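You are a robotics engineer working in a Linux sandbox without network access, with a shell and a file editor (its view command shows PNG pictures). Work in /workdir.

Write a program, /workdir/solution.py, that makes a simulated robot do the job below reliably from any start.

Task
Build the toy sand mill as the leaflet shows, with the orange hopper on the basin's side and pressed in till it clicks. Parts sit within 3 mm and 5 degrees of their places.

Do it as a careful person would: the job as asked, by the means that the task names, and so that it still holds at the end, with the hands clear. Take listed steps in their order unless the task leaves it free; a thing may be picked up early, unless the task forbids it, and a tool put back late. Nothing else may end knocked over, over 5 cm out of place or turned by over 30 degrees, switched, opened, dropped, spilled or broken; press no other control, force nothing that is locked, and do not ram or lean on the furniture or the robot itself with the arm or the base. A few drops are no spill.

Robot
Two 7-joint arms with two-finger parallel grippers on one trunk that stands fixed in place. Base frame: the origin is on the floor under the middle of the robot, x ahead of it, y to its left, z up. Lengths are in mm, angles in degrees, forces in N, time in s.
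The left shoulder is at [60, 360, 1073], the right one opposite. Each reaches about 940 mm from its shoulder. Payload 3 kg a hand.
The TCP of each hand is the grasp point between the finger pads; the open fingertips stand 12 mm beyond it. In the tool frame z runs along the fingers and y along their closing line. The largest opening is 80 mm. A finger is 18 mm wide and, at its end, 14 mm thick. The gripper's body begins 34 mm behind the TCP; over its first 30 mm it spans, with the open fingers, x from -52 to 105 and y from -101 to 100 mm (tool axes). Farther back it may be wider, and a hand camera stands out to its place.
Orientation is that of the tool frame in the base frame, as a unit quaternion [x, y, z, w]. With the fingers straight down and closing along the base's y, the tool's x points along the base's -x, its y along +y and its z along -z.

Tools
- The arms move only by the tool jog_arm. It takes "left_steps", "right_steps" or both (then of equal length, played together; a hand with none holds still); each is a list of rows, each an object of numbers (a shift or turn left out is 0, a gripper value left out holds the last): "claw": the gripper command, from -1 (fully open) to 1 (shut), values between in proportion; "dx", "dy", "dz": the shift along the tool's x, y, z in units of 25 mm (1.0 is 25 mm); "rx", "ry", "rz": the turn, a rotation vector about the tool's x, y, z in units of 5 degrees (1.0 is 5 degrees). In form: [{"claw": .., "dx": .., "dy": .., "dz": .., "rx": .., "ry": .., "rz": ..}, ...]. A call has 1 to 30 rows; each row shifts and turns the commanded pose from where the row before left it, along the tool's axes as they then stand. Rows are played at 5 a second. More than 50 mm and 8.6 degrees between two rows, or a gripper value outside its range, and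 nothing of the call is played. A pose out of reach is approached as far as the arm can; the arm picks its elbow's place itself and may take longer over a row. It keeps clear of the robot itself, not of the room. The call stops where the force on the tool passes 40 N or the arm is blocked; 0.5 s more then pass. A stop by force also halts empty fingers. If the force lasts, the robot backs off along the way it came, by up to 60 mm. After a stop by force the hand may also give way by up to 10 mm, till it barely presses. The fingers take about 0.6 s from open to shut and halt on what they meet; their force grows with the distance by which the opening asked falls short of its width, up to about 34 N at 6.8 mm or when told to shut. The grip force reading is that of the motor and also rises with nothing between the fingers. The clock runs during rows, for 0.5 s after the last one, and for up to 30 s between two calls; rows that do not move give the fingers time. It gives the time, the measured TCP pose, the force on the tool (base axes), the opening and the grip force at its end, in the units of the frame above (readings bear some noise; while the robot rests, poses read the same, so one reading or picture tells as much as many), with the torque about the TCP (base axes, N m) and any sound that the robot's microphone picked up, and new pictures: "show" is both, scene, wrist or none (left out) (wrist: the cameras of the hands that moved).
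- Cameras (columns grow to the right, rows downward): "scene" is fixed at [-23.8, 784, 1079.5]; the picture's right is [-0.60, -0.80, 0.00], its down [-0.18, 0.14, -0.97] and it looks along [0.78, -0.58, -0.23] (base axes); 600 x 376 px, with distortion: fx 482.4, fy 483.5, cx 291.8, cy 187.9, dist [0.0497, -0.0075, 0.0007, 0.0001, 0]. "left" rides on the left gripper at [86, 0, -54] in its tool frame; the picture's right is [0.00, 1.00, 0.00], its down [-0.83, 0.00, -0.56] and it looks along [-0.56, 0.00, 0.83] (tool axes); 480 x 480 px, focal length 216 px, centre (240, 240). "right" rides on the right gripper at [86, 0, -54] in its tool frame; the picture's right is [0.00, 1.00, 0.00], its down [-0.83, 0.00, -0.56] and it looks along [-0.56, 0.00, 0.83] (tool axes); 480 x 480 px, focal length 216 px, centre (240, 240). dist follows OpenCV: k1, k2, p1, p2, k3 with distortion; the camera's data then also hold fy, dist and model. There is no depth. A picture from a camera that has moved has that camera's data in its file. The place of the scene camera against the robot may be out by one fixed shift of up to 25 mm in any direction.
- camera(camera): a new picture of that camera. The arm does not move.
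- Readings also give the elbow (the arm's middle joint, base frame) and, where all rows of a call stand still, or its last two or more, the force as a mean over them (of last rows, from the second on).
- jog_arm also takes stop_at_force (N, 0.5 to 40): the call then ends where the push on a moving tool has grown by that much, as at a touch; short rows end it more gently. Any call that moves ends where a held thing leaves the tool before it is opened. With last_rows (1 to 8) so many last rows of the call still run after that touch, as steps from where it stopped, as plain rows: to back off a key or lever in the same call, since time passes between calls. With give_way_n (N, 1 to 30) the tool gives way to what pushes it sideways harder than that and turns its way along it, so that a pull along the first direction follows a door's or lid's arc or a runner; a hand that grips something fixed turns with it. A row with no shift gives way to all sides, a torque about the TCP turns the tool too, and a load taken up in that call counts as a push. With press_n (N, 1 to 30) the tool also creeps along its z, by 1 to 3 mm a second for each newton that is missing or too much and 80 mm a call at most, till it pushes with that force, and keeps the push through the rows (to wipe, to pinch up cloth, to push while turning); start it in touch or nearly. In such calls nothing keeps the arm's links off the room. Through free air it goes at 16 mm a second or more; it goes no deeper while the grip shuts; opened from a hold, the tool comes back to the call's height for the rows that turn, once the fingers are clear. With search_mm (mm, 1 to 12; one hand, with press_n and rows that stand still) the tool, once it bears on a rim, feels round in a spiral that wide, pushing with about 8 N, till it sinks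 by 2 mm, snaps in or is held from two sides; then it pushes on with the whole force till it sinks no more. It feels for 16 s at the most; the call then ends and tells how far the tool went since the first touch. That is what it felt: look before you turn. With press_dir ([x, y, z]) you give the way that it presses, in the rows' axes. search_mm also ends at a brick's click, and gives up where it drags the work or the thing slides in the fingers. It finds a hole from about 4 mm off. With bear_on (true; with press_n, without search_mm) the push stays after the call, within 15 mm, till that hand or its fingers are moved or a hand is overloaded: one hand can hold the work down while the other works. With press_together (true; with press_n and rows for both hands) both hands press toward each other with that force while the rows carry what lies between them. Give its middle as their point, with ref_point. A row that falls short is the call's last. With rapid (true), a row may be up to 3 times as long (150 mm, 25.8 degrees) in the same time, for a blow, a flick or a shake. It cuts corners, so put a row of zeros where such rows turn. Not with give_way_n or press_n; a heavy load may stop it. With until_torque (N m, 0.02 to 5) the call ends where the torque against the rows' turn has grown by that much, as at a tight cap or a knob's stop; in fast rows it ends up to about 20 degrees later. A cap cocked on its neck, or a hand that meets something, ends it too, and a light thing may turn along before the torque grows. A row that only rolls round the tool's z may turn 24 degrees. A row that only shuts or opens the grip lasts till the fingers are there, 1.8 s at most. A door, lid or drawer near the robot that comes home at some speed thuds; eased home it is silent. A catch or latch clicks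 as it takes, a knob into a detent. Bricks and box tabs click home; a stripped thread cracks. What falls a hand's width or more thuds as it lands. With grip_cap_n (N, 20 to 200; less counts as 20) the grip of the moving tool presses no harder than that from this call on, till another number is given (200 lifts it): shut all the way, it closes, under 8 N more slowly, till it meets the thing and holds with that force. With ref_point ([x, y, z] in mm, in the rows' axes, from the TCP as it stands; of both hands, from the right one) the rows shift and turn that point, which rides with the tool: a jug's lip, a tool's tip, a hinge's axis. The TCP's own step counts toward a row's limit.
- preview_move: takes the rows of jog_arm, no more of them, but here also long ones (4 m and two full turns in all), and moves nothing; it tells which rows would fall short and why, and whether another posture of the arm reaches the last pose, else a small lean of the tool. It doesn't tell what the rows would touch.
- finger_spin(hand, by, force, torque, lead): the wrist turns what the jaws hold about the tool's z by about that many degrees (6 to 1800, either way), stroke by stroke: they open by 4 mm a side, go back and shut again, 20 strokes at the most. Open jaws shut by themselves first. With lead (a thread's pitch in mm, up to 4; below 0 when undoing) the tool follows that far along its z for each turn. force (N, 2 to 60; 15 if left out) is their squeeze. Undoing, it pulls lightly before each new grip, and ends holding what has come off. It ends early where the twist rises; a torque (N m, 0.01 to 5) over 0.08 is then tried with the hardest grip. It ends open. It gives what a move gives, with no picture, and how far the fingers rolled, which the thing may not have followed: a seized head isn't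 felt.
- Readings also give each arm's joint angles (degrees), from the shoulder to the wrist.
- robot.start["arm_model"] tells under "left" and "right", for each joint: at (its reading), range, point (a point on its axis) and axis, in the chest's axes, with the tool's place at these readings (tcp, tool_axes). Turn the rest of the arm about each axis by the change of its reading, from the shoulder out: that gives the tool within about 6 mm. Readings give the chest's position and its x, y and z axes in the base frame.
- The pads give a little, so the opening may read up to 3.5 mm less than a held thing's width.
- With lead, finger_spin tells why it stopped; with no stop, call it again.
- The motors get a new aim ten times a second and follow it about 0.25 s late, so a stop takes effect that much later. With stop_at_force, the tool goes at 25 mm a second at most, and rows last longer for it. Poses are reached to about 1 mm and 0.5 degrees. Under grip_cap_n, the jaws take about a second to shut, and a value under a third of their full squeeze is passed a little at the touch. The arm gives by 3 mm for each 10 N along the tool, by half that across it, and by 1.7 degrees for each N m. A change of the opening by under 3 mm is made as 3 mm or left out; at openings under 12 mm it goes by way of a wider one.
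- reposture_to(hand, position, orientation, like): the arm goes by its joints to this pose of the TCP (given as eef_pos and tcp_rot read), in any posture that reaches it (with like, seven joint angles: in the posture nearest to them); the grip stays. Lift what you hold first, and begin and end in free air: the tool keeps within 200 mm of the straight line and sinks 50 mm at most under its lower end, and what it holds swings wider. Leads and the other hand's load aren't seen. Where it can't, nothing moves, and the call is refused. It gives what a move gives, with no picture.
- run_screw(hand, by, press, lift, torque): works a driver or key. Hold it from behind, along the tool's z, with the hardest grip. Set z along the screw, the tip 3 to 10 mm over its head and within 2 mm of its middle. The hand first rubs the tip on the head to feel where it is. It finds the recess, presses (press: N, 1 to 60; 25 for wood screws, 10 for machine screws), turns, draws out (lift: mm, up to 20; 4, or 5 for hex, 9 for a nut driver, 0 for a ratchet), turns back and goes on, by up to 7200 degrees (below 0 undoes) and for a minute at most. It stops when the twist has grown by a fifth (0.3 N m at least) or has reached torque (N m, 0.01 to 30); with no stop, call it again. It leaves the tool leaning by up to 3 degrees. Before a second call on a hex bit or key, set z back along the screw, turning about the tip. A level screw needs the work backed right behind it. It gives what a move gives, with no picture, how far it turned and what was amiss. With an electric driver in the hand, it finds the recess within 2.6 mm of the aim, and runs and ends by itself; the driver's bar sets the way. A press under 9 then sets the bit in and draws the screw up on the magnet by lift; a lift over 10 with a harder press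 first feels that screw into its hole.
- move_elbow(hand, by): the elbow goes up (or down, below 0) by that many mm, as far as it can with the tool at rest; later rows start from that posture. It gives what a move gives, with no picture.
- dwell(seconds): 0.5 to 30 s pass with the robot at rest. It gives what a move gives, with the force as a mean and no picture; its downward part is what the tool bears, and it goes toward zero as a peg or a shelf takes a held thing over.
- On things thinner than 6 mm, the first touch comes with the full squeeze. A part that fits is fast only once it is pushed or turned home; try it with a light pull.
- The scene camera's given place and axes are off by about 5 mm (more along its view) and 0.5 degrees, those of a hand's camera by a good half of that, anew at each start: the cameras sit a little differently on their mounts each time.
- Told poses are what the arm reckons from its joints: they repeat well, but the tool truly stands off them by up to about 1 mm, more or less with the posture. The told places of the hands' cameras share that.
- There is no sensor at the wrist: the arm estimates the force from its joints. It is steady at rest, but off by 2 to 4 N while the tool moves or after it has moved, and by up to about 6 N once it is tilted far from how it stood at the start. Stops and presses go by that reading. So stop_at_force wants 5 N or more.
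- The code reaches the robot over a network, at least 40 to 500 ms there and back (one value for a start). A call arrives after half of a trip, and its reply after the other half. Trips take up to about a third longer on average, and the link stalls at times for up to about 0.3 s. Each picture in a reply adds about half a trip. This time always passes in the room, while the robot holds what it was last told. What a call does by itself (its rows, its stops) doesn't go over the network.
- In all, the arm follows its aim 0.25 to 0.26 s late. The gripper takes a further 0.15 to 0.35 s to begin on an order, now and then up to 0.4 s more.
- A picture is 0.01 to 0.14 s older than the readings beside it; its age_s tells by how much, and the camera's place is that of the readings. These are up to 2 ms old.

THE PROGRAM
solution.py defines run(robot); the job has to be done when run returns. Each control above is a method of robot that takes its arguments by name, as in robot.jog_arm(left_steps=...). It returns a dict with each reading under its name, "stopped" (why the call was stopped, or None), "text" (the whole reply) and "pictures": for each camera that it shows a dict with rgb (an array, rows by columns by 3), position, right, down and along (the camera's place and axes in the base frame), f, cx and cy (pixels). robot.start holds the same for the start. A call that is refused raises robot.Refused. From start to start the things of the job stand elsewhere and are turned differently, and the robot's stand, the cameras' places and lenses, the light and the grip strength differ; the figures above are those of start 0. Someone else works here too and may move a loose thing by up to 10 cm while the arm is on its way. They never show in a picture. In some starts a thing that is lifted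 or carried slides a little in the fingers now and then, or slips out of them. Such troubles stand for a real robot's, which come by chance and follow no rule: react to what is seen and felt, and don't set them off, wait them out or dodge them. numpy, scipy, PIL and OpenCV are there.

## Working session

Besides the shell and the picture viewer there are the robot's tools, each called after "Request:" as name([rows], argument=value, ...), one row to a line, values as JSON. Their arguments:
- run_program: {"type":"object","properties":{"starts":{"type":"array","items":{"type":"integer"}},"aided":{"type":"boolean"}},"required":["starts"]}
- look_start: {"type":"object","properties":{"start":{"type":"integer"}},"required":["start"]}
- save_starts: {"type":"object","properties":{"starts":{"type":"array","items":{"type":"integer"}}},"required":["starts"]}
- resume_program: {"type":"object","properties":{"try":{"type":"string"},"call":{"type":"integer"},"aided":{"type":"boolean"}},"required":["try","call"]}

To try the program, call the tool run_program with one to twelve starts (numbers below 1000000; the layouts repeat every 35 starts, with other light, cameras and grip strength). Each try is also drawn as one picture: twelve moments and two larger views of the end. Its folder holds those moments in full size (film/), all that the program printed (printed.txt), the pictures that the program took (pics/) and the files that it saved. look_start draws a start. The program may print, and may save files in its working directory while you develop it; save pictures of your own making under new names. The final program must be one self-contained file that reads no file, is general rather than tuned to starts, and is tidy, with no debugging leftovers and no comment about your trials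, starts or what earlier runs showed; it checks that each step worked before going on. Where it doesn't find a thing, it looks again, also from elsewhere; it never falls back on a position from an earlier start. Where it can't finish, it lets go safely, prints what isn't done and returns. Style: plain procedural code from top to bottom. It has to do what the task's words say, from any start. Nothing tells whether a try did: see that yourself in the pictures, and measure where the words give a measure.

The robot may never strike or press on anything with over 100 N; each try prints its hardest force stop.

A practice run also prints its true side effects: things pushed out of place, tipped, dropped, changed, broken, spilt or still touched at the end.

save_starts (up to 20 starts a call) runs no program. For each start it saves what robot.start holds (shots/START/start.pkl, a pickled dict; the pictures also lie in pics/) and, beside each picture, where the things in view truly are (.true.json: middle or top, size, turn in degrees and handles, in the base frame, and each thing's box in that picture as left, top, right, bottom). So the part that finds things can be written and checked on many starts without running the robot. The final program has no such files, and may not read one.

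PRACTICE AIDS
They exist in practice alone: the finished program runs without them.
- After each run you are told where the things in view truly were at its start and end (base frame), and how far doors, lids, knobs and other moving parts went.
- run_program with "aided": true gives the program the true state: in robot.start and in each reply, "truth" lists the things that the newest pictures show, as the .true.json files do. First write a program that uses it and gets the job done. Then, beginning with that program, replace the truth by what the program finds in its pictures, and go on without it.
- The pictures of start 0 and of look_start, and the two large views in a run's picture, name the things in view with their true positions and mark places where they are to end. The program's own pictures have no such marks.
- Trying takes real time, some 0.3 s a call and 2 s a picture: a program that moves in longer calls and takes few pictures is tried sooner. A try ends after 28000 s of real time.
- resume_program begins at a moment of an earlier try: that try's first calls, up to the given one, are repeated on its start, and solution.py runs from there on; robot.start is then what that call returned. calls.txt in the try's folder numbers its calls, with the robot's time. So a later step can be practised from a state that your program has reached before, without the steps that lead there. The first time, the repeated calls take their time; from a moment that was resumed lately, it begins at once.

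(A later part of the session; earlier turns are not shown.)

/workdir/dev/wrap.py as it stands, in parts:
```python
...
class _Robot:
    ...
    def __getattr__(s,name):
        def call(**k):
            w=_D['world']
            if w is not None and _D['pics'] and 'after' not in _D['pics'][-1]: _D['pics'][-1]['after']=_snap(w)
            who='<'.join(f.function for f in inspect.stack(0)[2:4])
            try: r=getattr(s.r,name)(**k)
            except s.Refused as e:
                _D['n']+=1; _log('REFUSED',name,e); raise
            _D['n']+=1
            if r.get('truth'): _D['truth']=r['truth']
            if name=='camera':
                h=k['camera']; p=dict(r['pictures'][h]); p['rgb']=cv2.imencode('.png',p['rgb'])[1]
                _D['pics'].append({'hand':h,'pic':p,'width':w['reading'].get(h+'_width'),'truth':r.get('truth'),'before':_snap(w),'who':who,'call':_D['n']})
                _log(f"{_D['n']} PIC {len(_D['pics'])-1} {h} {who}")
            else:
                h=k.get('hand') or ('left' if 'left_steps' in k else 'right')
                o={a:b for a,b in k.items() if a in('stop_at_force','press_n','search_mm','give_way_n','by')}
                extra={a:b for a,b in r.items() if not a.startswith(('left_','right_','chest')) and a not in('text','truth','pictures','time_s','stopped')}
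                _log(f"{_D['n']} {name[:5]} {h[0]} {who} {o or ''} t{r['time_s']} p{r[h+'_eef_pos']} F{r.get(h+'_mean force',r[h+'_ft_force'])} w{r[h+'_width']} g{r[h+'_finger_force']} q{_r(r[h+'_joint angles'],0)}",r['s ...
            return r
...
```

View /workdir/runs/009_start4/film.png

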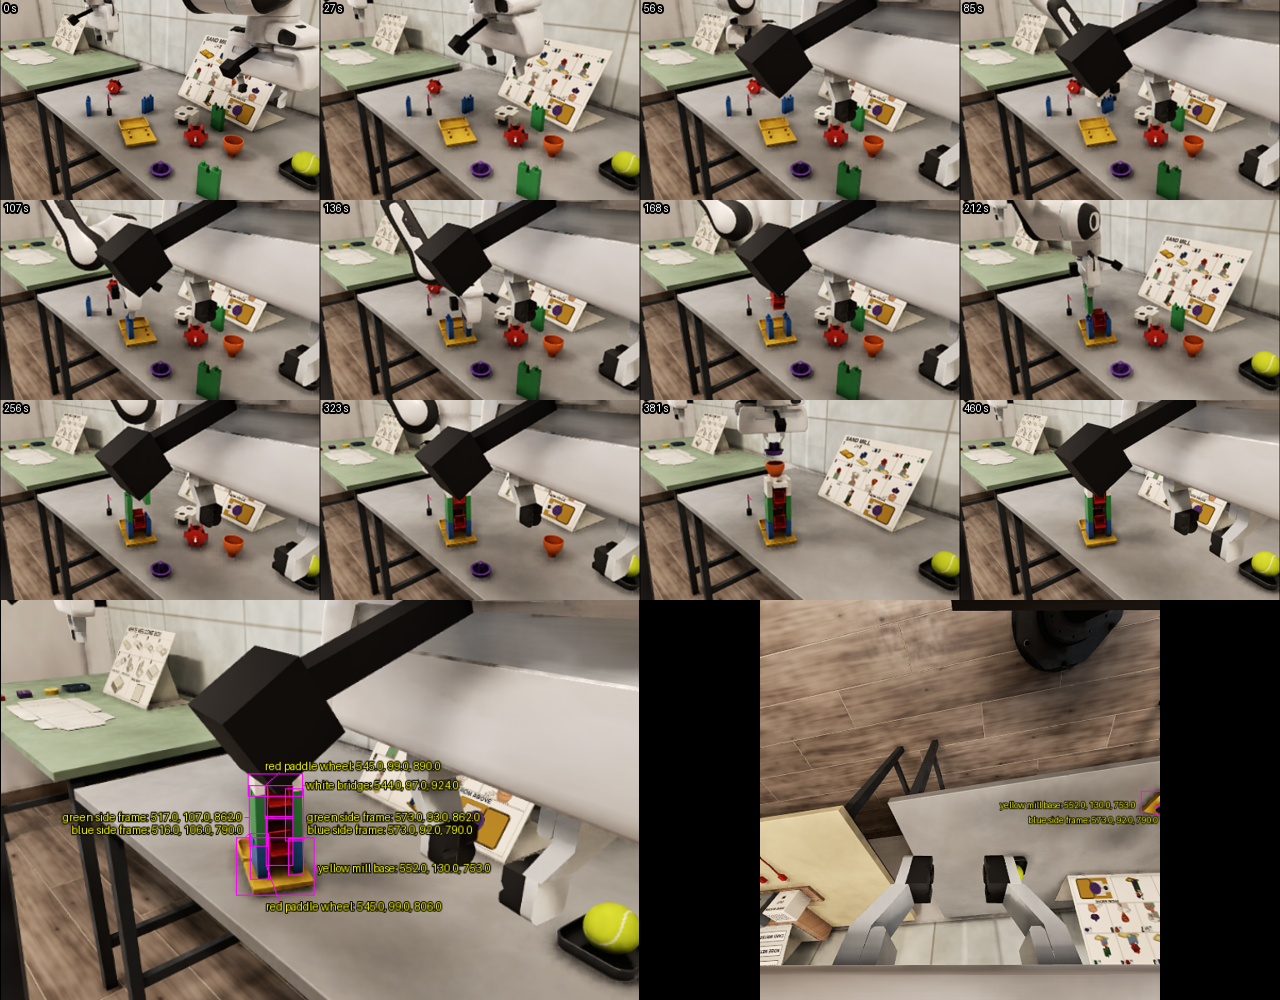

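```bash
cd /workdir && grep -v "travel\|swing\|hunt\|PIC" runs/009_start4/log.txt | sed 's/ q\[[^]]*\]//; s/jog_a //; s/\.0,/,/g; s/\.0\]/]/g' | cut -c1-260 | head -125
```

```text
     calibrate table 0 [[2.2, 2.7, -3.5], [-0.2, -0.3, 3.3]]
     calibrate table 739.9 [[2.2, 2.7, -3.5], [0.3, -0.2, 3.2]]
     calibrate table 740.1 [[2.1, 2.5, -3.5], [0.2, -0.4, 3.3]]
     calibrate table 740.2 [[2.1, 2.5, -3.5], [0.2, -0.3, 3.3]]
     calibrate table 740.2 [[2.1, 2.5, -3.5], [0.2, -0.3, 3.3]]
PLAN blue mid [460.5, 365.6, 775.9] yaw 70.2 tilt 0.0 left width 52 lean 0 cost 0.5 to [516, 107.1, 753.6] yaw 76.1 tilt 0.1 True
PLAN blue mid [670.3, 265.2, 775.8] yaw 15.6 tilt 0.0 left width 52 lean 0 cost 0.0 to [516, 107.1, 753.6] yaw 76.1 tilt 0.1 True
     fit 1 blue mid [670.5, 265.4, 776.2] yaw -164.7 tilt 0.0 moved [0.2, 0.2, 0.4] [-0, 0, -0.3] like [0.96, 3666.02] | true [670, 264, 776] yaw 15.0 tilt 0 z [740, 811]
37 l pick_up<run {'stop_at_force': 12} t85.3 p[670.2, 265.8, 791] F[0.1, -0.2, 0.8] w65.9 g0.0  {"left joints allow a turn about the tool's z of": [180, -220]}
     fit 1 blue mid [671, 265.1, 776.3] yaw -164.6 tilt 0.1 moved [0.5, -0.3, 0.1] [-0.1, -0, 0.2] like [0.9, 7115.84] | true [670, 264, 776] yaw 15.0 tilt 0 z [740, 811]
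39 l set_fingers<pick_up  t87.0 p[670.2, 265.7, 791] F[0.32, -0.07, 0.86] w52.1 g32.1  {"left joints allow a turn about the tool's z of": [180, -220]}
40 l pick_up<run  t88.3 p[669.5, 265.6, 815.2] F[0.2, 1.5, -1.2] w52.1 g32.1  {"left joints allow a turn about the tool's z of": [180, -220]}
     fit 1 blue mid [669.9, 264.8, 800.9] yaw -164.7 tilt 0.4 moved [-0.6, -0.3, -0.2] [-0.4, -0, -0.1] like [0.88, 6544.46] | true [669, 264, 800] yaw 15.0 tilt 0 z [765, 836]
     fit 1 blue mid [515.7, 107, 820.1] yaw 76.0 tilt 0.6 moved [0.1, -0, 0] [0.4, -0.2, -0.2] like [0.84, 6528.85] | true [515, 106, 819] yaw -104.0 tilt 1 z [783, 855]
     fit 1 base mid [552.4, 130.6, 754] yaw 76.3 tilt 0.1 moved [0.6, -0.2, 1.5] [-0, -0.2, 0.2] like [0.79, 19255.66] | true [552, 130, 753] yaw 76.0 tilt 0 z [740, 765]
47 l put_down<run  t96.9 p[517.4, 106.6, 819.3] F[0, 0.3, 0.6] w52.1 g32.3  {"left joints allow a turn about the tool's z of": [80, -320]}
     fit 1 blue mid [516.5, 106.7, 805.1] yaw 76.5 tilt 0.2 moved [0, 0, 0] [-0, 0.1, -0] like [0.85, 6533.49] | true [516, 106, 804] yaw -103.0 tilt 0 z [769, 840]
     fit 1 base mid [552.3, 130.4, 753.6] yaw 76.2 tilt 0.3 moved [-0, -0.1, -0.4] [-0, -0.1, -0.1] like [0.8, 21148.52] | true [552, 130, 753] yaw 76.0 tilt 0 z [740, 765]
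49 l put_down<run  t98.0 p[517.5, 106.5, 819.4] F[0.5, 0, 0.1] w52.1 g31.4  {"left joints allow a turn about the tool's z of": [80, -320]}
51 l put_down<run {'stop_at_force': 7} t100.5 p[517.8, 106.2, 804.4] F[-1.1, 2, 4.9] w52.1 g32.2  {"left joints allow a turn about the tool's z of": [90, -330]}
52 l put_down<run {'press_n': 12} t103.0 p[517.9, 106, 804.4] F[-4.16, 3.41, 11.68] w52.1 g31.8  {"left joints allow a turn about the tool's z of": [90, -330]}
54 l set_fingers<put_down  t105.1 p[517.9, 106, 804.4] F[-0.41, 1.2, 0.88] w65.9 g0.0  {"left joints allow a turn about the tool's z of": [90, -320]}
55 l put_down<run  t106.7 p[517.6, 106.5, 849.4] F[-1.1, 0.7, -0.7] w65.9 g0.1  {"left joints allow a turn about the tool's z of": [80, -320]}
     fit 1 blue mid [516.5, 106.1, 790.3] yaw 76.6 tilt 0.1 moved [-0.1, -0.4, 0.2] [-0.1, 0.3, 0.4] like [0.8, 3706.41] | true [516, 106, 790] yaw -104.0 tilt 0 z [754, 825]
PLAN blue mid [460.5, 365.6, 775.9] yaw 70.2 tilt 0.0 left width 52 lean 0 cost 0.7 to [573, 92.9, 754.4] yaw 76.2 tilt 0.3 True
     fit 1 blue mid [460.9, 365.7, 776.1] yaw -109.5 tilt 0.0 moved [0.3, 0, 0.2] [-0, -0, 0.4] like [0.96, 3580.83] | true [461, 365, 776] yaw -110.0 tilt 0 z [740, 811]
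62 l pick_up<run {'stop_at_force': 12} t118.5 p[461, 365.9, 790.8] F[0.4, 1.8, 1.9] w65.9 g0.2  {"left joints allow a turn about the tool's z of": [240, -190]}
     fit 1 blue mid [460.9, 365.8, 776] yaw -109.8 tilt 0.1 moved [0, 0.2, -0.1] [-0.1, 0, -0.3] like [0.87, 7194.58] | true [461, 365, 776] yaw -110.0 tilt 0 z [740, 811]
64 l set_fingers<pick_up  t120.7 p[460.9, 365.9, 790.3] F[0.53, 1.81, 1.43] w52.1 g32.0  {"left joints allow a turn about the tool's z of": [240, -190]}
65 l pick_up<run  t122.0 p[460.8, 365.8, 815.8] F[0.4, 1.6, -0.1] w52.1 g31.9  {"left joints allow a turn about the tool's z of": [230, -180]}
     fit 1 blue mid [461.2, 366, 801.4] yaw -109.7 tilt 0.5 moved [0.4, 0.2, 0.2] [-0.4, -0, 0] like [0.87, 6608.33] | true [461, 365, 801] yaw -110.0 tilt 0 z [765, 837]
     fit 1 blue mid [573.1, 93.1, 820.5] yaw 76.6 tilt 0.9 moved [0.2, -0.1, 0.1] [0.5, -0.1, 0.1] like [0.72, 6609.6] | true [572, 93, 820] yaw 77.0 tilt 1 z [784, 855]
     fit 2 base mid [552, 130.7, 753.7] yaw 76.0 tilt 0.4 moved [-0.4, 0.2, 0.1] [-0, -0.1, -0.2] like [0.82, 9225.78] | true [552, 130, 753] yaw 76.0 tilt 0 z [740, 765]
72 l put_down<run  t132.6 p[572.8, 92.9, 819.3] F[1.1, 0.9, 0.3] w52.1 g32.3  {"left joints allow a turn about the tool's z of": [80, -320]}
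     fit 1 blue mid [572.3, 92.7, 805.3] yaw 76.2 tilt 0.5 moved [-0.2, 0.1, -0.2] [-0.3, 0.1, 0.2] like [0.66, 6590.78] | true [572, 92, 805] yaw 76.0 tilt 0 z [769, 840]
     fit 2 base mid [551.6, 130.7, 753.5] yaw 76.0 tilt 0.4 moved [-0.4, -0, -0.2] [-0, -0, -0] like [0.79, 9048.89] | true [552, 130, 753] yaw 76.0 tilt 0 z [740, 765]
74 l put_down<run  t133.7 p[572.8, 92.9, 819.3] F[1, 0.9, 0.3] w52.1 g32.0  {"left joints allow a turn about the tool's z of": [80, -320]}
76 l put_down<run {'stop_at_force': 7} t136.2 p[573.1, 92.8, 804.4] F[1.2, -1.7, 4.8] w52.1 g31.7  {"left joints allow a turn about the tool's z of": [80, -320]}
77 l put_down<run {'press_n': 12} t138.8 p[573.4, 92.6, 804.4] F[-0.16, 1.37, 11.36] w52.1 g31.9  {"left joints allow a turn about the tool's z of": [80, -320]}
79 l set_fingers<put_down  t140.7 p[573.4, 92.7, 804.3] F[0.45, 0.28, 0.85] w65.9 g0.0  {"left joints allow a turn about the tool's z of": [80, -320]}
80 l put_down<run  t142.3 p[572.4, 92.3, 848.6] F[1, -0.3, 0.6] w65.9 g0.0  {"left joints allow a turn about the tool's z of": [80, -320]}
     fit 1 blue mid [573, 92.6, 790.2] yaw 76.4 tilt 0.5 moved [0.9, -0.2, 0.3] [-0.4, 0.4, 0.3] like [0.73, 3774.68] | true [573, 92, 790] yaw 76.0 tilt 0 z [754, 825]
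PLAN wheel mid [683.3, -28.6, 773.8] yaw 139.1 tilt 0.1 left width 40 lean 0 cost 0.2 to [543.8, 99.7, 806.3] yaw 76.0 tilt 0.4 True
PLAN wheel mid [634.2, 524.8, 773.9] yaw -44.6 tilt 0.1 left width 40 lean 0 cost 0.2 to [543.8, 99.7, 806.3] yaw 76.0 tilt 0.4 True
     fit 1 wheel mid [634.1, 524.7, 774.2] yaw -44.6 tilt 0.1 moved [-0.1, -0.1, 0.3] [-0, 0, 0] like [0.93, 5072.36] | true [634, 524, 774] yaw 135.0 tilt 0 z [740, 807]
88 l pick_up<run {'stop_at_force': 12} t155.8 p[633.7, 525.1, 807.2] F[0.7, 0.9, 1.5] w56.1 g0.0  {"left joints allow a turn about the tool's z of": [270, -120]}
     fit 1 wheel mid [634, 524.9, 774.4] yaw -44.6 tilt 0.1 moved [-0.1, 0.3, 0.2] [-0, 0, -0] like [0.92, 7091.63] | true [634, 524, 774] yaw 135.0 tilt 0 z [740, 807]
90 l set_fingers<pick_up  t157.8 p[633.8, 525.1, 807.3] F[0.65, 0.89, 1.31] w39.1 g31.7  {"left joints allow a turn about the tool's z of": [270, -120]}
91 l pick_up<run  t159.1 p[633.6, 525, 831.7] F[0.7, 1, -0.8] w39.1 g31.8  {"left joints allow a turn about the tool's z of": [270, -120]}
     fit 1 wheel mid [633.5, 525.4, 799.2] yaw -44.6 tilt 0.1 moved [-0.4, 0.4, 0.2] [0.1, -0.2, -0] like [0.92, 6626.09] | true [634, 524, 798] yaw 135.0 tilt 0 z [765, 832]
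     fit 1 wheel mid [543.5, 99.9, 861.4] yaw 76.1 tilt 0.5 moved [0.1, -0, 0.1] [-0, -0.1, -0.1] like [0.86, 6677.78] | true [543, 100, 860] yaw -104.0 tilt 0 z [826, 894]
     fit 3 base mid [552.2, 130.6, 754] yaw 75.8 tilt 0.3 moved [0.6, -0.1, 0.5] [-0.1, 0.1, -0.2] like [0.83, 7194.95] | true [552, 130, 753] yaw 76.0 tilt 0 z [740, 765]
99 l put_down<run  t172.7 p[544.3, 99.4, 855.5] F[0.7, 1.1, 0.4] w39.1 g32.2  {"left joints allow a turn about the tool's z of": [80, -320]}
     fit 1 wheel mid [543.9, 99.8, 823.1] yaw 76.1 tilt 0.5 moved [-0.2, 0.1, -0.1] [0.1, -0.1, -0] like [0.82, 6278.66] | true [543, 99, 822] yaw -104.0 tilt 0 z [788, 856]
     fit 3 base mid [552.5, 130.7, 753.7] yaw 75.8 tilt 0.3 moved [0.3, 0.1, -0.3] [-0.1, 0, -0.1] like [0.83, 7786.07] | true [552, 130, 753] yaw 76.0 tilt 0 z [740, 765]
101 l put_down<run  t173.8 p[544.7, 100.3, 855.6] F[0.1, 1.4, 0.4] w39.1 g32.1  {"left joints allow a turn about the tool's z of": [80, -320]}
103 l put_down<run {'stop_at_force': 7} t176.7 p[544.5, 99.9, 839.2] F[1.8, 0.6, 0.8] w39.1 g31.9 stopped in row 10 (left hand): the force on the tool changed by as much as was asked; the commanded pose now lies on the row's line, as far along as the tool got 
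104 l put_down<run {'press_n': 12} t179.2 p[545.8, 99.8, 838.9] F[0.03, 2.59, 11.06] w39.1 g32.1  {"left joints allow a turn about the tool's z of": [80, -320]}
106 l set_fingers<put_down  t181.8 p[545.8, 99.8, 839] F[1.15, 0.89, 0.5] w56.1 g0.1  {"left joints allow a turn about the tool's z of": [80, -320]}
107 l put_down<run  t183.3 p[544.4, 100.3, 883.8] F[-0.2, 1.8, -0.8] w56.1 g0.1  {"left joints allow a turn about the tool's z of": [50, -320]}
     fit 1 wheel mid [545.6, 99.5, 806.4] yaw 75.8 tilt 0.3 moved [1.1, -0.5, -0.2] [0.5, 0.3, -0] like [0.77, 3588.01] | true [545, 99, 806] yaw -104.0 tilt 0 z [772, 839]
PLAN green mid [563.5, -226.4, 787.9] yaw -67.3 tilt 0.2 right width 52 lean 0 cost 0.0 to [516.3, 107.1, 814.5] yaw 75.8 tilt 0.3 True
PLAN green mid [814.6, 16.5, 787.8] yaw 88.6 tilt 0.0 left width 52 lean 15 cost 0.4 to [516.3, 107.1, 814.5] yaw 75.8 tilt 0.3 True
     fit 1 green mid [562.9, -226.7, 788.2] yaw -66.7 tilt 0.2 moved [-0.6, -0.3, 0.3] [-0, -0, 0.6] like [0.98, 4595.99] | true [563, -227, 788] yaw -67.0 tilt 0 z [740, 835]
117 r pick_up<run {'stop_at_force': 12} t200.9 p[563, -227, 815.1] F[0.1, 1.6, 0.4] w65.9 g0.0  {"right joints allow a turn about the tool's z of": [170, -240]}
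     fit 1 green mid [563.2, -226.8, 788.1] yaw -67.1 tilt 0.1 moved [0.3, -0.1, -0.1] [-0.1, -0, -0.4] like [0.88, 9295.85] | true [563, -227, 788] yaw -67.0 tilt 0 z [740, 835]
119 r set_fingers<pick_up  t202.6 p[562.9, -227, 815.1] F[-0.04, 1.61, 0.43] w52.1 g32.2  {"right joints allow a turn about the tool's z of": [170, -240]}
120 r pick_up<run  t204.0 p[563, -227.3, 839.5] F[1.4, 1.9, 2.9] w52.1 g32.0  {"right joints allow a turn about the tool's z of": [170, -240]}
     fit 1 green mid [563.1, -227.1, 812.4] yaw -67.2 tilt 0.3 moved [0.3, 0, -0.2] [-0.3, -0, -0.1] like [0.86, 8608.27] | true [563, -227, 812] yaw -67.0 tilt 0 z [764, 860]
     fit 1 green mid [516.6, 106.4, 892.5] yaw 75.9 tilt 0.2 moved [0.1, -0.1, 0] [0.2, 0.1, 0.2] like [0.77, 8609.87] | true [517, 106, 892] yaw 76.0 tilt 0 z [844, 939]
     fit 4 base mid [551.9, 130, 753.8] yaw 75.8 tilt 0.4 moved [-0.6, -0.7, 0.1] [-0.1, 0, 0.1] like [0.79, 5284.73] | true [552, 130, 753] yaw 76.0 tilt 0 z [740, 765]
127 r put_down<run  t213.4 p[515.1, 106.1, 903.5] F[-0.6, 0.3, 0] w52.1 g32.3  {"right joints allow a turn about the tool's z of": [270, -120]}
     fit 1 green mid [514.6, 106.2, 876.8] yaw 75.9 tilt 0.2 moved [-0, 0, -0] [0, -0, 0] like [0.65, 8602.24] | true [515, 106, 876] yaw 76.0 tilt 0 z [829, 924]
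     fit 4 base mid [551.6, 130.1, 753.6] yaw 75.9 tilt 0.4 moved [-0.3, 0, -0.2] [-0, -0, 0.1] like [0.77, 5836] | true [552, 130, 753] yaw 76.0 tilt 0 z [740, 765]
129 r put_down<run  t214.6 p[515.2, 106.2, 903.8] F[-0.6, 0.3, 0.1] w52.1 g32.0  {"right joints allow a turn about the tool's z of": [270, -120]}
131 r put_down<run {'stop_at_force': 7} t217.1 p[515.4, 106.4, 889.1] F[1.4, 0, 4.4] w52.1 g32.2  {"right joints allow a turn about the tool's z of": [270, -120]}
132 r put_down<run {'press_n': 12} t219.6 p[516.2, 106.8, 888.9] F[0.22, -1.61, 11.09] w52.1 g31.5  {"right joints allow a turn about the tool's z of": [270, -120]}
134 r set_fingers<put_down  t221.7 p[516.1, 106.8, 888.9] F[0.91, -0.3, 0.18] w65.9 g0.0  {"right joints allow a turn about the tool's z of": [270, -120]}
135 r put_down<run  t223.3 p[515.5, 106.2, 933.1] F[1.2, 1.1, -0.1] w65.9 g0.1  {"right joints allow a turn about the tool's z of": [270, -120]}
     fit 1 green mid [515.9, 107, 862.7] yaw 76.8 tilt 0.1 moved [0.9, 0.6, 0.8] [0.5, 0.1, 0.8] like [0.71, 4612.88] | true [516, 107, 862] yaw 76.0 tilt 0 z [814, 909]
PLAN green mid [814.6, 16.5, 787.8] yaw 88.6 tilt 0.0 left width 52 lean 15 cost 0.4 to [571.6, 92.3, 814.7] yaw 75.9 tilt 0.4 True
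     fit 1 green mid [814.1, 16.2, 788.1] yaw 88.7 tilt 0.0 moved [-0.5, -0.2, 0.3] [-0, -0, 0] like [0.9, 2946.11] | true [814, 16, 788] yaw -92.0 tilt 0 z [740, 835]
146 l pick_up<run {'stop_at_force': 12} t245.4 p[814.6, 16.2, 815.4] F[0.9, 0.6, -0.3] w66.1 g0.1  {"left joints allow a turn about the tool's z of": [70, -280]}
     fit 1 green mid [814.1, 16.2, 788.3] yaw 88.6 tilt 0.1 moved [0, 0, 0.2] [-0, -0, -0.1] like [0.85, 6579.09] | true [814, 16, 788] yaw -92.0 tilt 0 z [740, 835]
148 l set_fingers<pick_up  t247.1 p[814.6, 16.2, 815.6] F[0.77, 0.71, -0.09] w52.1 g31.7  {"left joints allow a turn about the tool's z of": [70, -280]}
149 l pick_up<run  t249.2 p[814.2, 16.1, 839.5] F[0.4, 0.6, -0.7] w52.1 g31.5  {"left joints allow a turn about the tool's z of": [70, -290]}
     fit 1 green mid [814.1, 16, 812.3] yaw 88.8 tilt 0.2 moved [-0.1, 0, -0.2] [-0.1, -0.1, 0.2] like [0.92, 5986.35] | true [814, 16, 812] yaw -91.0 tilt 0 z [764, 859]
     fit 1 green mid [571.8, 92.5, 892.6] yaw -103.8 tilt 0.3 moved [0.1, 0, -0] [-0.2, 0.2, 0.1] like [0.95, 5994.73] | true [571, 92, 892] yaw 76.0 tilt 1 z [844, 940]
     fit 5 base mid [552.2, 130.7, 753.8] yaw 76.1 tilt 0.5 moved [0.6, 0.6, 0.1] [-0, -0, 0.2] like [0.92, 3936.79] | true [552, 130, 753] yaw 76.0 tilt 0 z [740, 765]
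155 l put_down<run  t258.7 p[571.6, 92.9, 905.2] F[0.1, 0.6, 1.2] w52.1 g31.7  {"left joints allow a turn about the tool's z of": [250, -140]}
     fit 1 green mid [571.9, 93, 877.7] yaw -103.9 tilt 0.3 moved [0, -0, -0] [-0, -0, -0] like [0.78, 5989] | true [571, 92, 877] yaw 76.0 tilt 1 z [830, 925]
     fit 5 base mid [552.1, 130.8, 754] yaw 76.0 tilt 0.5 moved [-0.1, 0.1, 0.2] [0, 0, -0.1] like [0.92, 4086.99] | true [552, 130, 753] yaw 76.0 tilt 0 z [740, 765]
157 l put_down<run  t259.8 p[571.6, 93, 905.2] F[0.2, 0.6, 1.2] w52.1 g31.9  {"left joints allow a turn about the tool's z of": [250, -140]}
159 l put_down<run {'stop_at_force': 7} t262.3 p[571.5, 93.4, 889.9] F[-0.6, 1, 3.2] w52.1 g31.6  {"left joints allow a turn about the tool's z of": [250, -140]}
160 l put_down<run {'press_n': 12} t264.9 p[572.6, 93.3, 889.5] F[-1.83, 1.84, 11.07] w52.1 g32.3  {"left joints allow a turn about the tool's z of": [250, -140]}
162 l set_fingers<put_down  t266.9 p[572.5, 93.1, 889.5] F[0.44, 1.16, 1.47] w65.9 g0.1  {"left joints allow a turn about the tool's z of": [250, -140]}
163 l put_down<run  t268.4 p[571.4, 93.5, 934.2] F[0.9, 1.4, -0.2] w65.9 g0.1  {"left joints allow a turn about the tool's z of": [230, -140]}
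     fit 1 green mid [573.3, 93.3, 862.1] yaw -104.0 tilt 0.5 moved [1.5, 0.3, -0.6] [0, -0.1, -0] like [0.75, 3085.48] | true [573, 92, 862] yaw 76.0 tilt 0 z [814, 909]
PLAN wheel mid [683.3, -28.6, 773.8] yaw 139.1 tilt 0.1 left width 40 lean 0 cost 0.4 to [543.4, 99.9, 890.9] yaw 76.0 tilt 0.5 True
     fit 1 wheel mid [683.2, -28.2, 774.4] yaw 139.2 tilt 0.1 moved [-0, 0.4, 0.6] [-0, -0, 0.2] like [0.89, 5107.81] | true [683, -29, 774] yaw -41.0 tilt 0 z [740, 807]
169 l pick_up<run {'stop_at_force': 12} t276.9 p[683.9, -28.1, 806.5] F[0.2, 0.3, 1] w56.1 g0.1  {"left joints allow a turn about the tool's z of": [130, -240]}
     fit 1 wheel mid [683.4, -28.4, 774.6] yaw 139.2 tilt 0.0 moved [0.1, -0.2, 0.2] [-0, -0, 0] like [0.87, 7109.9] | true [683, -29, 774] yaw -41.0 tilt 0 z [740, 807]
171 l set_fingers<pick_up  t279.1 p[683.9, -28.1, 806.6] F[0.17, 0.39, 1.04] w39.3 g32.3  {"left joints allow a turn about the tool's z of": [130, -240]}
172 l pick_up<run  t280.4 p[683.1, -28.4, 831.3] F[0.4, 1.1, -0.6] w39.3 g31.8  {"left joints allow a turn about the tool's z of": [130, -240]}
     fit 1 wheel mid [682.7, -28.4, 799.5] yaw 139.0 tilt 0.3 moved [0.1, 0.1, 0.2] [0, -0.3, -0.2] like [0.94, 6637.36] | true [682, -29, 799] yaw -41.0 tilt 0 z [765, 832]
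     fit 1 wheel mid [543.5, 99.5, 946.5] yaw 76.6 tilt 0.3 moved [0.3, -0.2, 0.3] [-0, 0.1, 0.3] like [0.87, 6690.39] | true [543, 99, 945] yaw -104.0 tilt 0 z [911, 979]
     fit 6 base mid [552.4, 130.9, 753.5] yaw 74.9 tilt 0.5 moved [0.3, 0.1, -0.4] [-0.1, 0, -1.1] like [0.78, 3175.69] | true [552, 130, 753] yaw 76.0 tilt 0 z [740, 765]
179 l put_down<run  t288.8 p[542.9, 100.4, 938.2] F[1.2, 1, -0.1] w39.1 g31.7  {"left joints allow a turn about the tool's z of": [40, -290]}
     fit 1 wheel mid [542.2, 100.4, 906.5] yaw 74.8 tilt 0.2 moved [-0.3, 0.1, -0.1] [0.4, -0, -0.1] like [0.81, 6304.95] | true [542, 100, 905] yaw -105.0 tilt 0 z [871, 939]
     fit 6 base mid [552.2, 130.7, 753.7] yaw 75.4 tilt 0.6 moved [-0.2, -0.3, 0.1] [-0.1, -0.1, 0.5] like [0.83, 3863.72] | true [552, 130, 753] yaw 76.0 tilt 0 z [740, 765]
181 l put_down<run  t289.9 p[543.3, 100.2, 938.9] F[1.4, 0.3, -0.5] w39.1 g31.3  {"left joints allow a turn about the tool's z of": [40, -290]}
183 l put_down<run {'stop_at_force': 7} t292.6 p[543.8, 99.8, 922.7] F[0.1, 0.3, 4.5] w39.1 g32.0  {"left joints allow a turn about the tool's z of": [50, -320]}
184 l put_down<run {'press_n': 12} t295.1 p[544.4, 99.5, 922.4] F[-0.02, 1.17, 11.06] w39.1 g31.2  {"left joints allow a turn about the tool's z of": [50, -320]}
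186 l set_fingers<put_down  t297.2 p[544.4, 99.5, 922.4] F[0.47, 0.07, 1.19] w56.1 g0.1  {"left joints allow a turn about the tool's z of": [50, -290]}
187 l put_down<run  t298.8 p[543.2, 100.1, 967] F[0.4, 1, -1] w56.1 g0.0  {"left joints allow a turn about the tool's z of": [40, -280]}
     fit 1 wheel mid [543.8, 99.7, 890.6] yaw 75.3 tilt 0.8 moved [0.9, -0.1, 0.1] [0.8, -0.5, -0.1] like [0.75, 3678.29] | true [544, 99, 890] yaw -105.0 tilt 1 z [856, 924]
PLAN bridge mid [743.2, 103.4, 766.4] yaw 23.4 tilt 0.1 left width 74 lean 0 cost 0.2 to [542.7, 99.8, 898.5] yaw 75.4 tilt 0.6 True
     fit 1 bridge mid [742.9, 103.1, 767] yaw 23.2 tilt 0.0 moved [-0.2, -0.3, 0.6] [0, 0.1, -0.1] like [0.9, 11412.14] | true [743, 103, 766] yaw 23.0 tilt 0 z [740, 792]
193 l pick_up<run {'stop_at_force': 12} t305.6 p[744.8, 104.6, 784.4] F[0.6, 0.2, 1.5] w80.0 g0.1  {"left joints allow a turn about the tool's z of": [90, -280]}
     fit 1 bridge mid [742.8, 102.9, 767.2] yaw 23.2 tilt 0.0 moved [-0.1, -0.2, 0.2] [0.1, 0, 0] like [0.8, 14445.54] | true [743, 103, 766] yaw 23.0 tilt 0 z [740, 792]
195 l set_fingers<pick_up  t307.8 p[744.7, 104.6, 784.7] F[0.85, 0.39, 1.48] w73.9 g31.8  {"left joints allow a turn about the tool's z of": [90, -280]}
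196 l pick_up<run  t309.1 p[745.4, 104.1, 809.6] F[0.8, 1.6, -0.3] w73.9 g31.5  {"left joints allow a turn about the tool's z of": [90, -280]}
     fit 1 bridge mid [743, 103.1, 791.8] yaw 23.4 tilt 0.2 moved [-0.4, 0.5, -0.3] [0.2, 0, 0.2] like [0.88, 13987.69] | true [743, 103, 791] yaw 23.0 tilt 0 z [765, 817]
     fit 1 bridge mid [541.2, 97.4, 955.3] yaw 75.3 tilt 0.6 moved [0, 0.3, 0.1] [-0, -0.2, 0] like [0.92, 14032.97] | true [541, 97, 954] yaw 75.0 tilt 1 z [928, 981]
     fit 7 base mid [552.1, 130.3, 754.4] yaw 76.2 tilt 0.5 moved [-0.1, -0.3, 0.7] [0.1, -0, 0.8] like [0.91, 3889.86] | true [552, 130, 753] yaw 76.0 tilt 0 z [740, 765]
```

```bash
cd /workdir && sed -i "s/not a.startswith(('left_','right_','chest'))/not a.startswith(('left','right','chest'))/" dev/wrap.py; cat > dev/lg.sh <<'EOF'
#!/bin/bash
# usage: lg.sh run from-regex [n]
sed -n "/$2/,\$p" runs/$1/log.txt | grep -v "PIC" | sed 's/ q\[[^]]*\]//; s/jog_a //; s/\.0,/,/g; s/\.0\]/]/g; s/"[a-z]* joints allow[^]]*\]//; s/the force on the tool changed.*tool got/FORCE/; s/, /,/g' | cut -c1-330 | head -${3:-60}
EOF
chmod +x dev/lg.sh; dev/lg.sh 009_start4 "^205 " 200 | grep -v "travel\|swing\|pick_up"; dev/lg.sh 009_start7 "PLAN hopper" 200 | grep "put_down"
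```

```text
206 l put_down<run {'stop_at_force': 7} t319.0 p[543.5,98.6,942.9] F[2,2,2.3] w73.9 g32.4  {}
207 l put_down<run {'press_n': 12} t321.6 p[543.8,98.6,942.6] F[1.31,1.28,10.67] w73.9 g31.8  {}
209 l set_fingers<put_down  t323.4 p[543.8,98.7,942.6] F[1.13,0.73,1.34] w80.0 g0.0  {}
210 l put_down<run  t325.0 p[543.1,98.7,987.7] F[0.7,1,-1] w80.0 g0.1  {}
     fit 1 bridge mid [543.4,96.3,924.5] yaw 76.6 tilt 0.1 moved [0.9,0.1,-1.1] [0.6,0.2,0.3] like [0.95,10362.3] | true [543,96,924] yaw 77.0 tilt 0 z [898,950]
PLAN hopper mid [738.9,-131.3,767.5] yaw -2.5 tilt 0.1 right width 58 lean 0 cost 0.0 to [548.3,120.5,939.7] yaw 76.3 tilt 0.5 True
     fit 1 hopper mid [738.3,-131.3,768.2] yaw 1.9 tilt 0.1 moved [-0.6,0,0.7] [0,0,4.4] like [0.94,5698.81] | true [739,-132,767] yaw 80.0 tilt 0 z [740,794]
     fit 1 hopper mid [738.3,-131.3,768.1] yaw 1.7 tilt 0.2 moved [-0,-0,-0.1] [-0,0,-0.2] like [0.9,8110.22] | true [739,-132,767] yaw 80.0 tilt 0 z [740,794]
     fit 1 hopper mid [738.4,-131.7,792.8] yaw 1.7 tilt 0.1 moved [0.3,-0.2,-0.1] [0.1,-0.1,-0] like [0.91,7499.37] | true [739,-132,792] yaw 80.0 tilt 0 z [765,819]
     fit 1 hopper mid [547.6,120.2,997.1] yaw 76.2 tilt 0.3 moved [-0.1,-0.3,0.2] [0,0.2,-0.1] like [0.91,7550.43] | true [548,120,996] yaw 154.0 tilt 0 z [969,1023]
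     fit 8 base mid [551.6,130.5,754.3] yaw 76.3 tilt 0.5 moved [-0.6,0.2,-0.4] [0.1,0.1,-0] like [0.91,553.94] | true [552,130,753] yaw 76.0 tilt 0 z [740,765]
230 r put_down<run  t352.7 p[546.9,121.3,1003.1] F[2,1.2,1] w56.7 g31.1  {}
     fit 1 hopper mid [546.9,121.2,982.8] yaw 76.1 tilt 0.3 moved [-0,0.3,-0.1] [0.1,-0.1,-0] like [0.89,7515.66] | true [547,121,982] yaw 154.0 tilt 0 z [954,1009]
     fit 8 base mid [551.7,130.4,754.5] yaw 76.3 tilt 0.4 moved [0,-0.1,0.2] [0.1,0,-0] like [0.9,639.23] | true [552,130,753] yaw 76.0 tilt 0 z [740,765]
232 r put_down<run  t353.9 p[547.8,120.7,1003.3] F[1.4,1.5,0.6] w56.7 g31.6  {}
234 r put_down<run {'stop_at_force': 7} t356.5 p[548.2,120.9,986.8] F[1.5,0.5,3.2] w56.7 g31.4  {}
235 r put_down<run {'press_n': 28} t359.1 p[550,122.7,985.1] F[0.02,-0.15,24.07] w56.5 g32.0  {,'heard': 'snap'}
237 r set_fingers<put_down  t361.5 p[550.1,122.5,985.4] F[0.51,0.11,2.52] w73.5 g0.1  {}
238 r put_down<run  t363.0 p[548.3,120.8,1018.1] F[0.4,-0.3,1.4] w73.5 g0.1  {}
     fit 1 hopper mid [549.8,120.8,965.1] yaw 75.3 tilt 0.2 moved [1.9,0.2,-1.6] [0.5,0.3,-1] like [0.88,5541.03] | true [550,121,964] yaw 153.0 tilt 0 z [937,991]
PLAN strainer mid [514.2,-92.4,757.4] yaw 5.5 tilt 0.0 right width 14 lean 0 cost 0.4 to [547.8,120.6,983.5] yaw 76.3 tilt 0.4 True
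     fit 1 strainer mid [514,-92.5,758] yaw 4.5 tilt 0.0 moved [-0.2,-0.1,0.6] [-0,-0,-1] like [0.86,4462.18] | true [514,-93,757] yaw 135.0 tilt 0 z [740,774]
     fit 1 strainer mid [513.9,-92.7,758.1] yaw 4.5 tilt 0.1 moved [-0.1,-0.1,0.1] [0,-0,-0.1] like [0.86,5007.55] | true [514,-93,757] yaw 135.0 tilt 0 z [740,774]
     fit 1 strainer mid [514.4,-92.8,782.6] yaw 4.6 tilt 0.7 moved [0.5,-0.1,-0.2] [-0.1,-0.7,0.1] like [0.91,4000.91] | true [514,-93,782] yaw 135.0 tilt 0 z [765,799]
     fit 1 strainer mid [547.5,120.5,1030.5] yaw 76.0 tilt 2.1 moved [-0.1,-0.3,0] [0.3,2.5,-0] like [0.91,4079.41] | true [548,120,1030] yaw -154.0 tilt 0 z [1012,1047]
     fit 9 base mid [551.9,130.9,754] yaw 76.3 tilt 0.3 moved [0.2,0.5,-0.6] [0,0.1,0] like [0.92,499.55] | true [552,130,753] yaw 76.0 tilt 0 z [740,765]
253 r put_down<run  t383.1 p[547.8,120.1,1026.7] F[-1,-0.7,0.7] w12.8 g32.4  {}
     fit 1 strainer mid [548.2,120.7,1015.3] yaw 76.3 tilt 0.5 moved [-0,-0,0] [0,-0.3,-0.1] like [0.89,4087.78] | true [548,121,1015] yaw -154.0 tilt 2 z [996,1033]
     fit 9 base mid [552.1,130.1,753.6] yaw 76.2 tilt 0.3 moved [0.2,-0.8,-0.4] [0,0.1,-0.1] like [0.81,660.22] | true [552,130,753] yaw 76.0 tilt 0 z [740,765]
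255 r put_down<run  t384.3 p[548.5,120.8,1026.2] F[-0.6,0.7,1.7] w12.8 g31.6  {}
257 r put_down<run {'stop_at_force': 7} t386.8 p[548.3,120.7,1011.4] F[0.5,0.1,4.6] w12.8 g32.1  {}
258 r put_down<run {'press_n': 12} t389.4 p[548.8,120.7,1010.6] F[0.71,1.25,10.89] w12.8 g32.5  {}
260 r set_fingers<put_down  t391.4 p[548.9,120.6,1010.7] F[0.64,0.58,1.71] w27.7 g0.0  {}
261 r put_down<run  t393.2 p[548.8,119.4,1053.9] F[0.6,-0.4,1.6] w27.7 g0.1  {}
     fit 1 strainer mid [548.9,121.1,999.7] yaw 75.4 tilt 0.3 moved [0.5,-0.3,0.1] [0.5,0.3,-0.8] like [0.91,4013.18] | true [549,121,998] yaw -154.0 tilt 0 z [981,1015]
PLAN flag mid [526.4,307.1,783.1] yaw -81.2 tilt 0.0 left width 5 lean 0 cost 0.6 to [535.4,66.9,939.6] yaw 76.2 tilt 0.3 True
     fit 1 flag mid [526.3,307.4,783.1] yaw -81.4 tilt 0.0 moved [-0,0.3,0.1] [-0,0,-0.2] like [0.49,872.85] | true [526,306,783] yaw -81.0 tilt 0 z [740,826]
     fit 1 flag mid [526.5,307.1,783.6] yaw -80.2 tilt 0.0 moved [0.2,-0.3,0.5] [-0,0,1.2] like [0.83,1704.57] | true [526,306,783] yaw -81.0 tilt 0 z [740,826]
     fit 1 flag mid [526.4,306.2,809.6] yaw -80.1 tilt 1.1 moved [0.4,-1.2,0.8] [-0.2,1,0.1] like [0.92,1223.04] | true [526,307,808] yaw -81.0 tilt 0 z [765,851]
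     fit 1 flag mid [536.8,75,1012.3] yaw 76.3 tilt 0.7 moved [0,0.2,0.2] [0.1,0.5,-0] like [0.83,1222.21] | true [536,73,1011] yaw 75.0 tilt 1 z [967,1054]
     fit 10 base mid [551.8,130.7,753.6] yaw 76.1 tilt 0.2 moved [-0.3,0.6,0] [0.1,0.1,-0.1] like [0.96,1656.33] | true [552,130,753] yaw 76.0 tilt 0 z [740,765]
282 l put_down<run  t426.5 p[534.9,66.1,1018.9] F[0.6,2.1,1.2] w5.0 g32.0  {}
     fit 1 flag mid [537.4,76,997.8] yaw 76.3 tilt 0.7 moved [0,0.1,0.1] [0,0.1,-0.1] like [0.86,1004.41] | true [537,74,996] yaw 75.0 tilt 1 z [953,1039]
     fit 10 base mid [551.9,130.7,753.7] yaw 76.1 tilt 0.0 moved [0.1,-0,0.1] [0,0,0.1] like [0.95,1816.01] | true [552,130,753] yaw 76.0 tilt 0 z [740,765]
284 l put_down<run  t427.7 p[534.9,66,1018.9] F[1.4,1.4,0.2] w5.0 g32.0  {}
286 l put_down<run {'stop_at_force': 7} t429.3 p[535.2,65.3,1016] F[0.7,2.8,0.8] w5.0 g32.0 stopped in row 5 (left hand): FORCE"}
287 l put_down<run {'press_n': 15,'search_mm': 3} t447.1 p[537.7,66.1,1004.8] F[1.01,0.48,7.81] w5.0 g31.8  {,'the left tool went since the first touch': [2.3,1.2,0]}
288 l put_down<run {'press_n': 12} t449.6 p[538.2,65.1,1004.8] F[-1.58,2.78,11.86] w5.0 g32.1  {}
290 l set_fingers<put_down  t451.8 p[538.2,65.1,1005.1] F[-0.21,2.4,0.44] w19.9 g0.0  {}
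291 l put_down<run  t453.3 p[537.6,66.5,1049.1] F[0.4,1.4,-0.9] w19.9 g0.2  {}
     fit 1 flag mid [539.8,75.4,983.5] yaw 78.7 tilt 0.0 moved [2.2,-0.5,0.7] [0.2,0.2,2.6] like [0.38,737.63] | true [540,74,982] yaw 76.0 tilt 0 z [939,1025]
cpu 23.806459836000002
217 r travel<put_down  t338.7 p[789.5,-143.3,829.9] F[-0.9,-2.3,-1.1] w57.5 g30.6  {}
218 r travel<put_down  t342.8 p[622.9,-100.7,1023.3] F[-1.1,-1.4,-0.9] w57.5 g31.0  {}
219 r travel<put_down  t343.9 p[622,-100.7,1013.3] F[-0.8,-1.5,0.1] w57.5 g30.0  {}
221 r put_down<run  t345.5 p[623.7,-98.9,997.5] F[-1.1,-1.8,2.1] w57.5 g31.1  {}
223 r put_down<run  t346.9 p[623.8,-99.8,996.6] F[-1,-0.9,1.3] w57.5 g30.9  {}
225 r put_down<run {'stop_at_force': 7} t349.8 p[623.3,-99.1,984.6] F[-0.1,-1.4,1.8] w57.5 g31.1 stopped in row 10 (right hand): FORCE"}
226 r put_down<run {'press_n': 28} t352.4 p[624.7,-99.8,982.6] F[-4.34,-2.9,24.23] w57.5 g31.2  {,'heard': 'snap'}
228 r set_fingers<put_down  t355.3 p[625.2,-99.5,982.8] F[-0.61,-1.12,1.02] w74.5 g0.1  {}
229 r put_down<run  t356.9 p[623.9,-99.1,1020.2] F[-0.5,-1,-1.5] w74.5 g0.0  {}
244 l travel<put_down  t381.7 p[446.3,-117.3,800.3] F[0.2,0.6,-2.7] w13.0 g30.5  {}
245 l travel<put_down  t387.9 p[621.9,-98.5,1044.4] F[-1,-0.4,-1.8] w13.0 g30.9  {}
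246 repos l travel<put_down  t389.4 p[622.1,-99.2,1045.1] F[-0.9,0.8,-2.1] w13.0 g30.6  
247 l travel<put_down  t390.4 p[622.1,-98.9,1035.4] F[-0.7,-0.3,-1.1] w13.0 g31.1  {}
249 l put_down<run  t392.0 p[621,-98.3,1020] F[-0.5,-0.3,-1.7] w13.0 g31.3  {}
251 l put_down<run  t393.4 p[621.6,-98.8,1020.2] F[-0.5,-0.1,-1.7] w13.0 g30.2  {}
253 l put_down<run {'stop_at_force': 7} t396.3 p[622,-99,1007] F[0.2,-0.9,-0.4] w13.0 g30.8 stopped in row 9 (left hand): FORCE"}
254 l put_down<run {'press_n': 12} t399.0 p[622.5,-100.1,1006.6] F[-1.22,-0.47,11.01] w13.0 g31.3  {}
256 l set_fingers<put_down  t401.4 p[622.5,-100,1006.6] F[0.72,-0.59,-0.6] w28.0 g0.0  {}
257 l put_down<run  t403.0 p[621.7,-98.7,1048.3] F[-0.5,0.5,-1.2] w28.0 g0.0  {}
272 r travel<put_down  t430.6 p[612.6,112.8,849.1] F[-0.2,-1,0] w5.0 g31.1  {}
273 r travel<put_down  t434.0 p[675.9,-79.6,1086.6] F[0.8,-0.6,0.5] w5.0 g31.5  {}
274 r travel<put_down  t435.4 p[676,-79.7,1030.6] F[0.9,-0.5,0.9] w5.0 g31.0  {}
276 r put_down<run  t437.0 p[679.3,-78.6,1018.8] F[0,-1.2,2] w5.0 g30.6  {}
278 r put_down<run  t438.4 p[682,-77.3,1019.3] F[-1.2,-0.8,0.1] w5.0 g31.2  {}
280 r put_down<run {'stop_at_force': 7} t441.6 p[681.8,-77.5,1003.9] F[0,-0.9,3.9] w5.0 g31.1 stopped in row 9 (right hand): FORCE"}
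281 r put_down<run {'press_n': 12} t444.4 p[682.8,-77.2,1002.3] F[1.82,-0.95,10.26] w5.0 g31.2  {}
283 r set_fingers<put_down  t446.9 p[682.5,-77.2,1001.8] F[0.3,-1,2.72] w20.0 g0.0  {}
284 r put_down<run  t448.6 p[681.6,-76.5,1047.5] F[-0.4,-1.4,-1.7] w20.0 g0.0  {}
```

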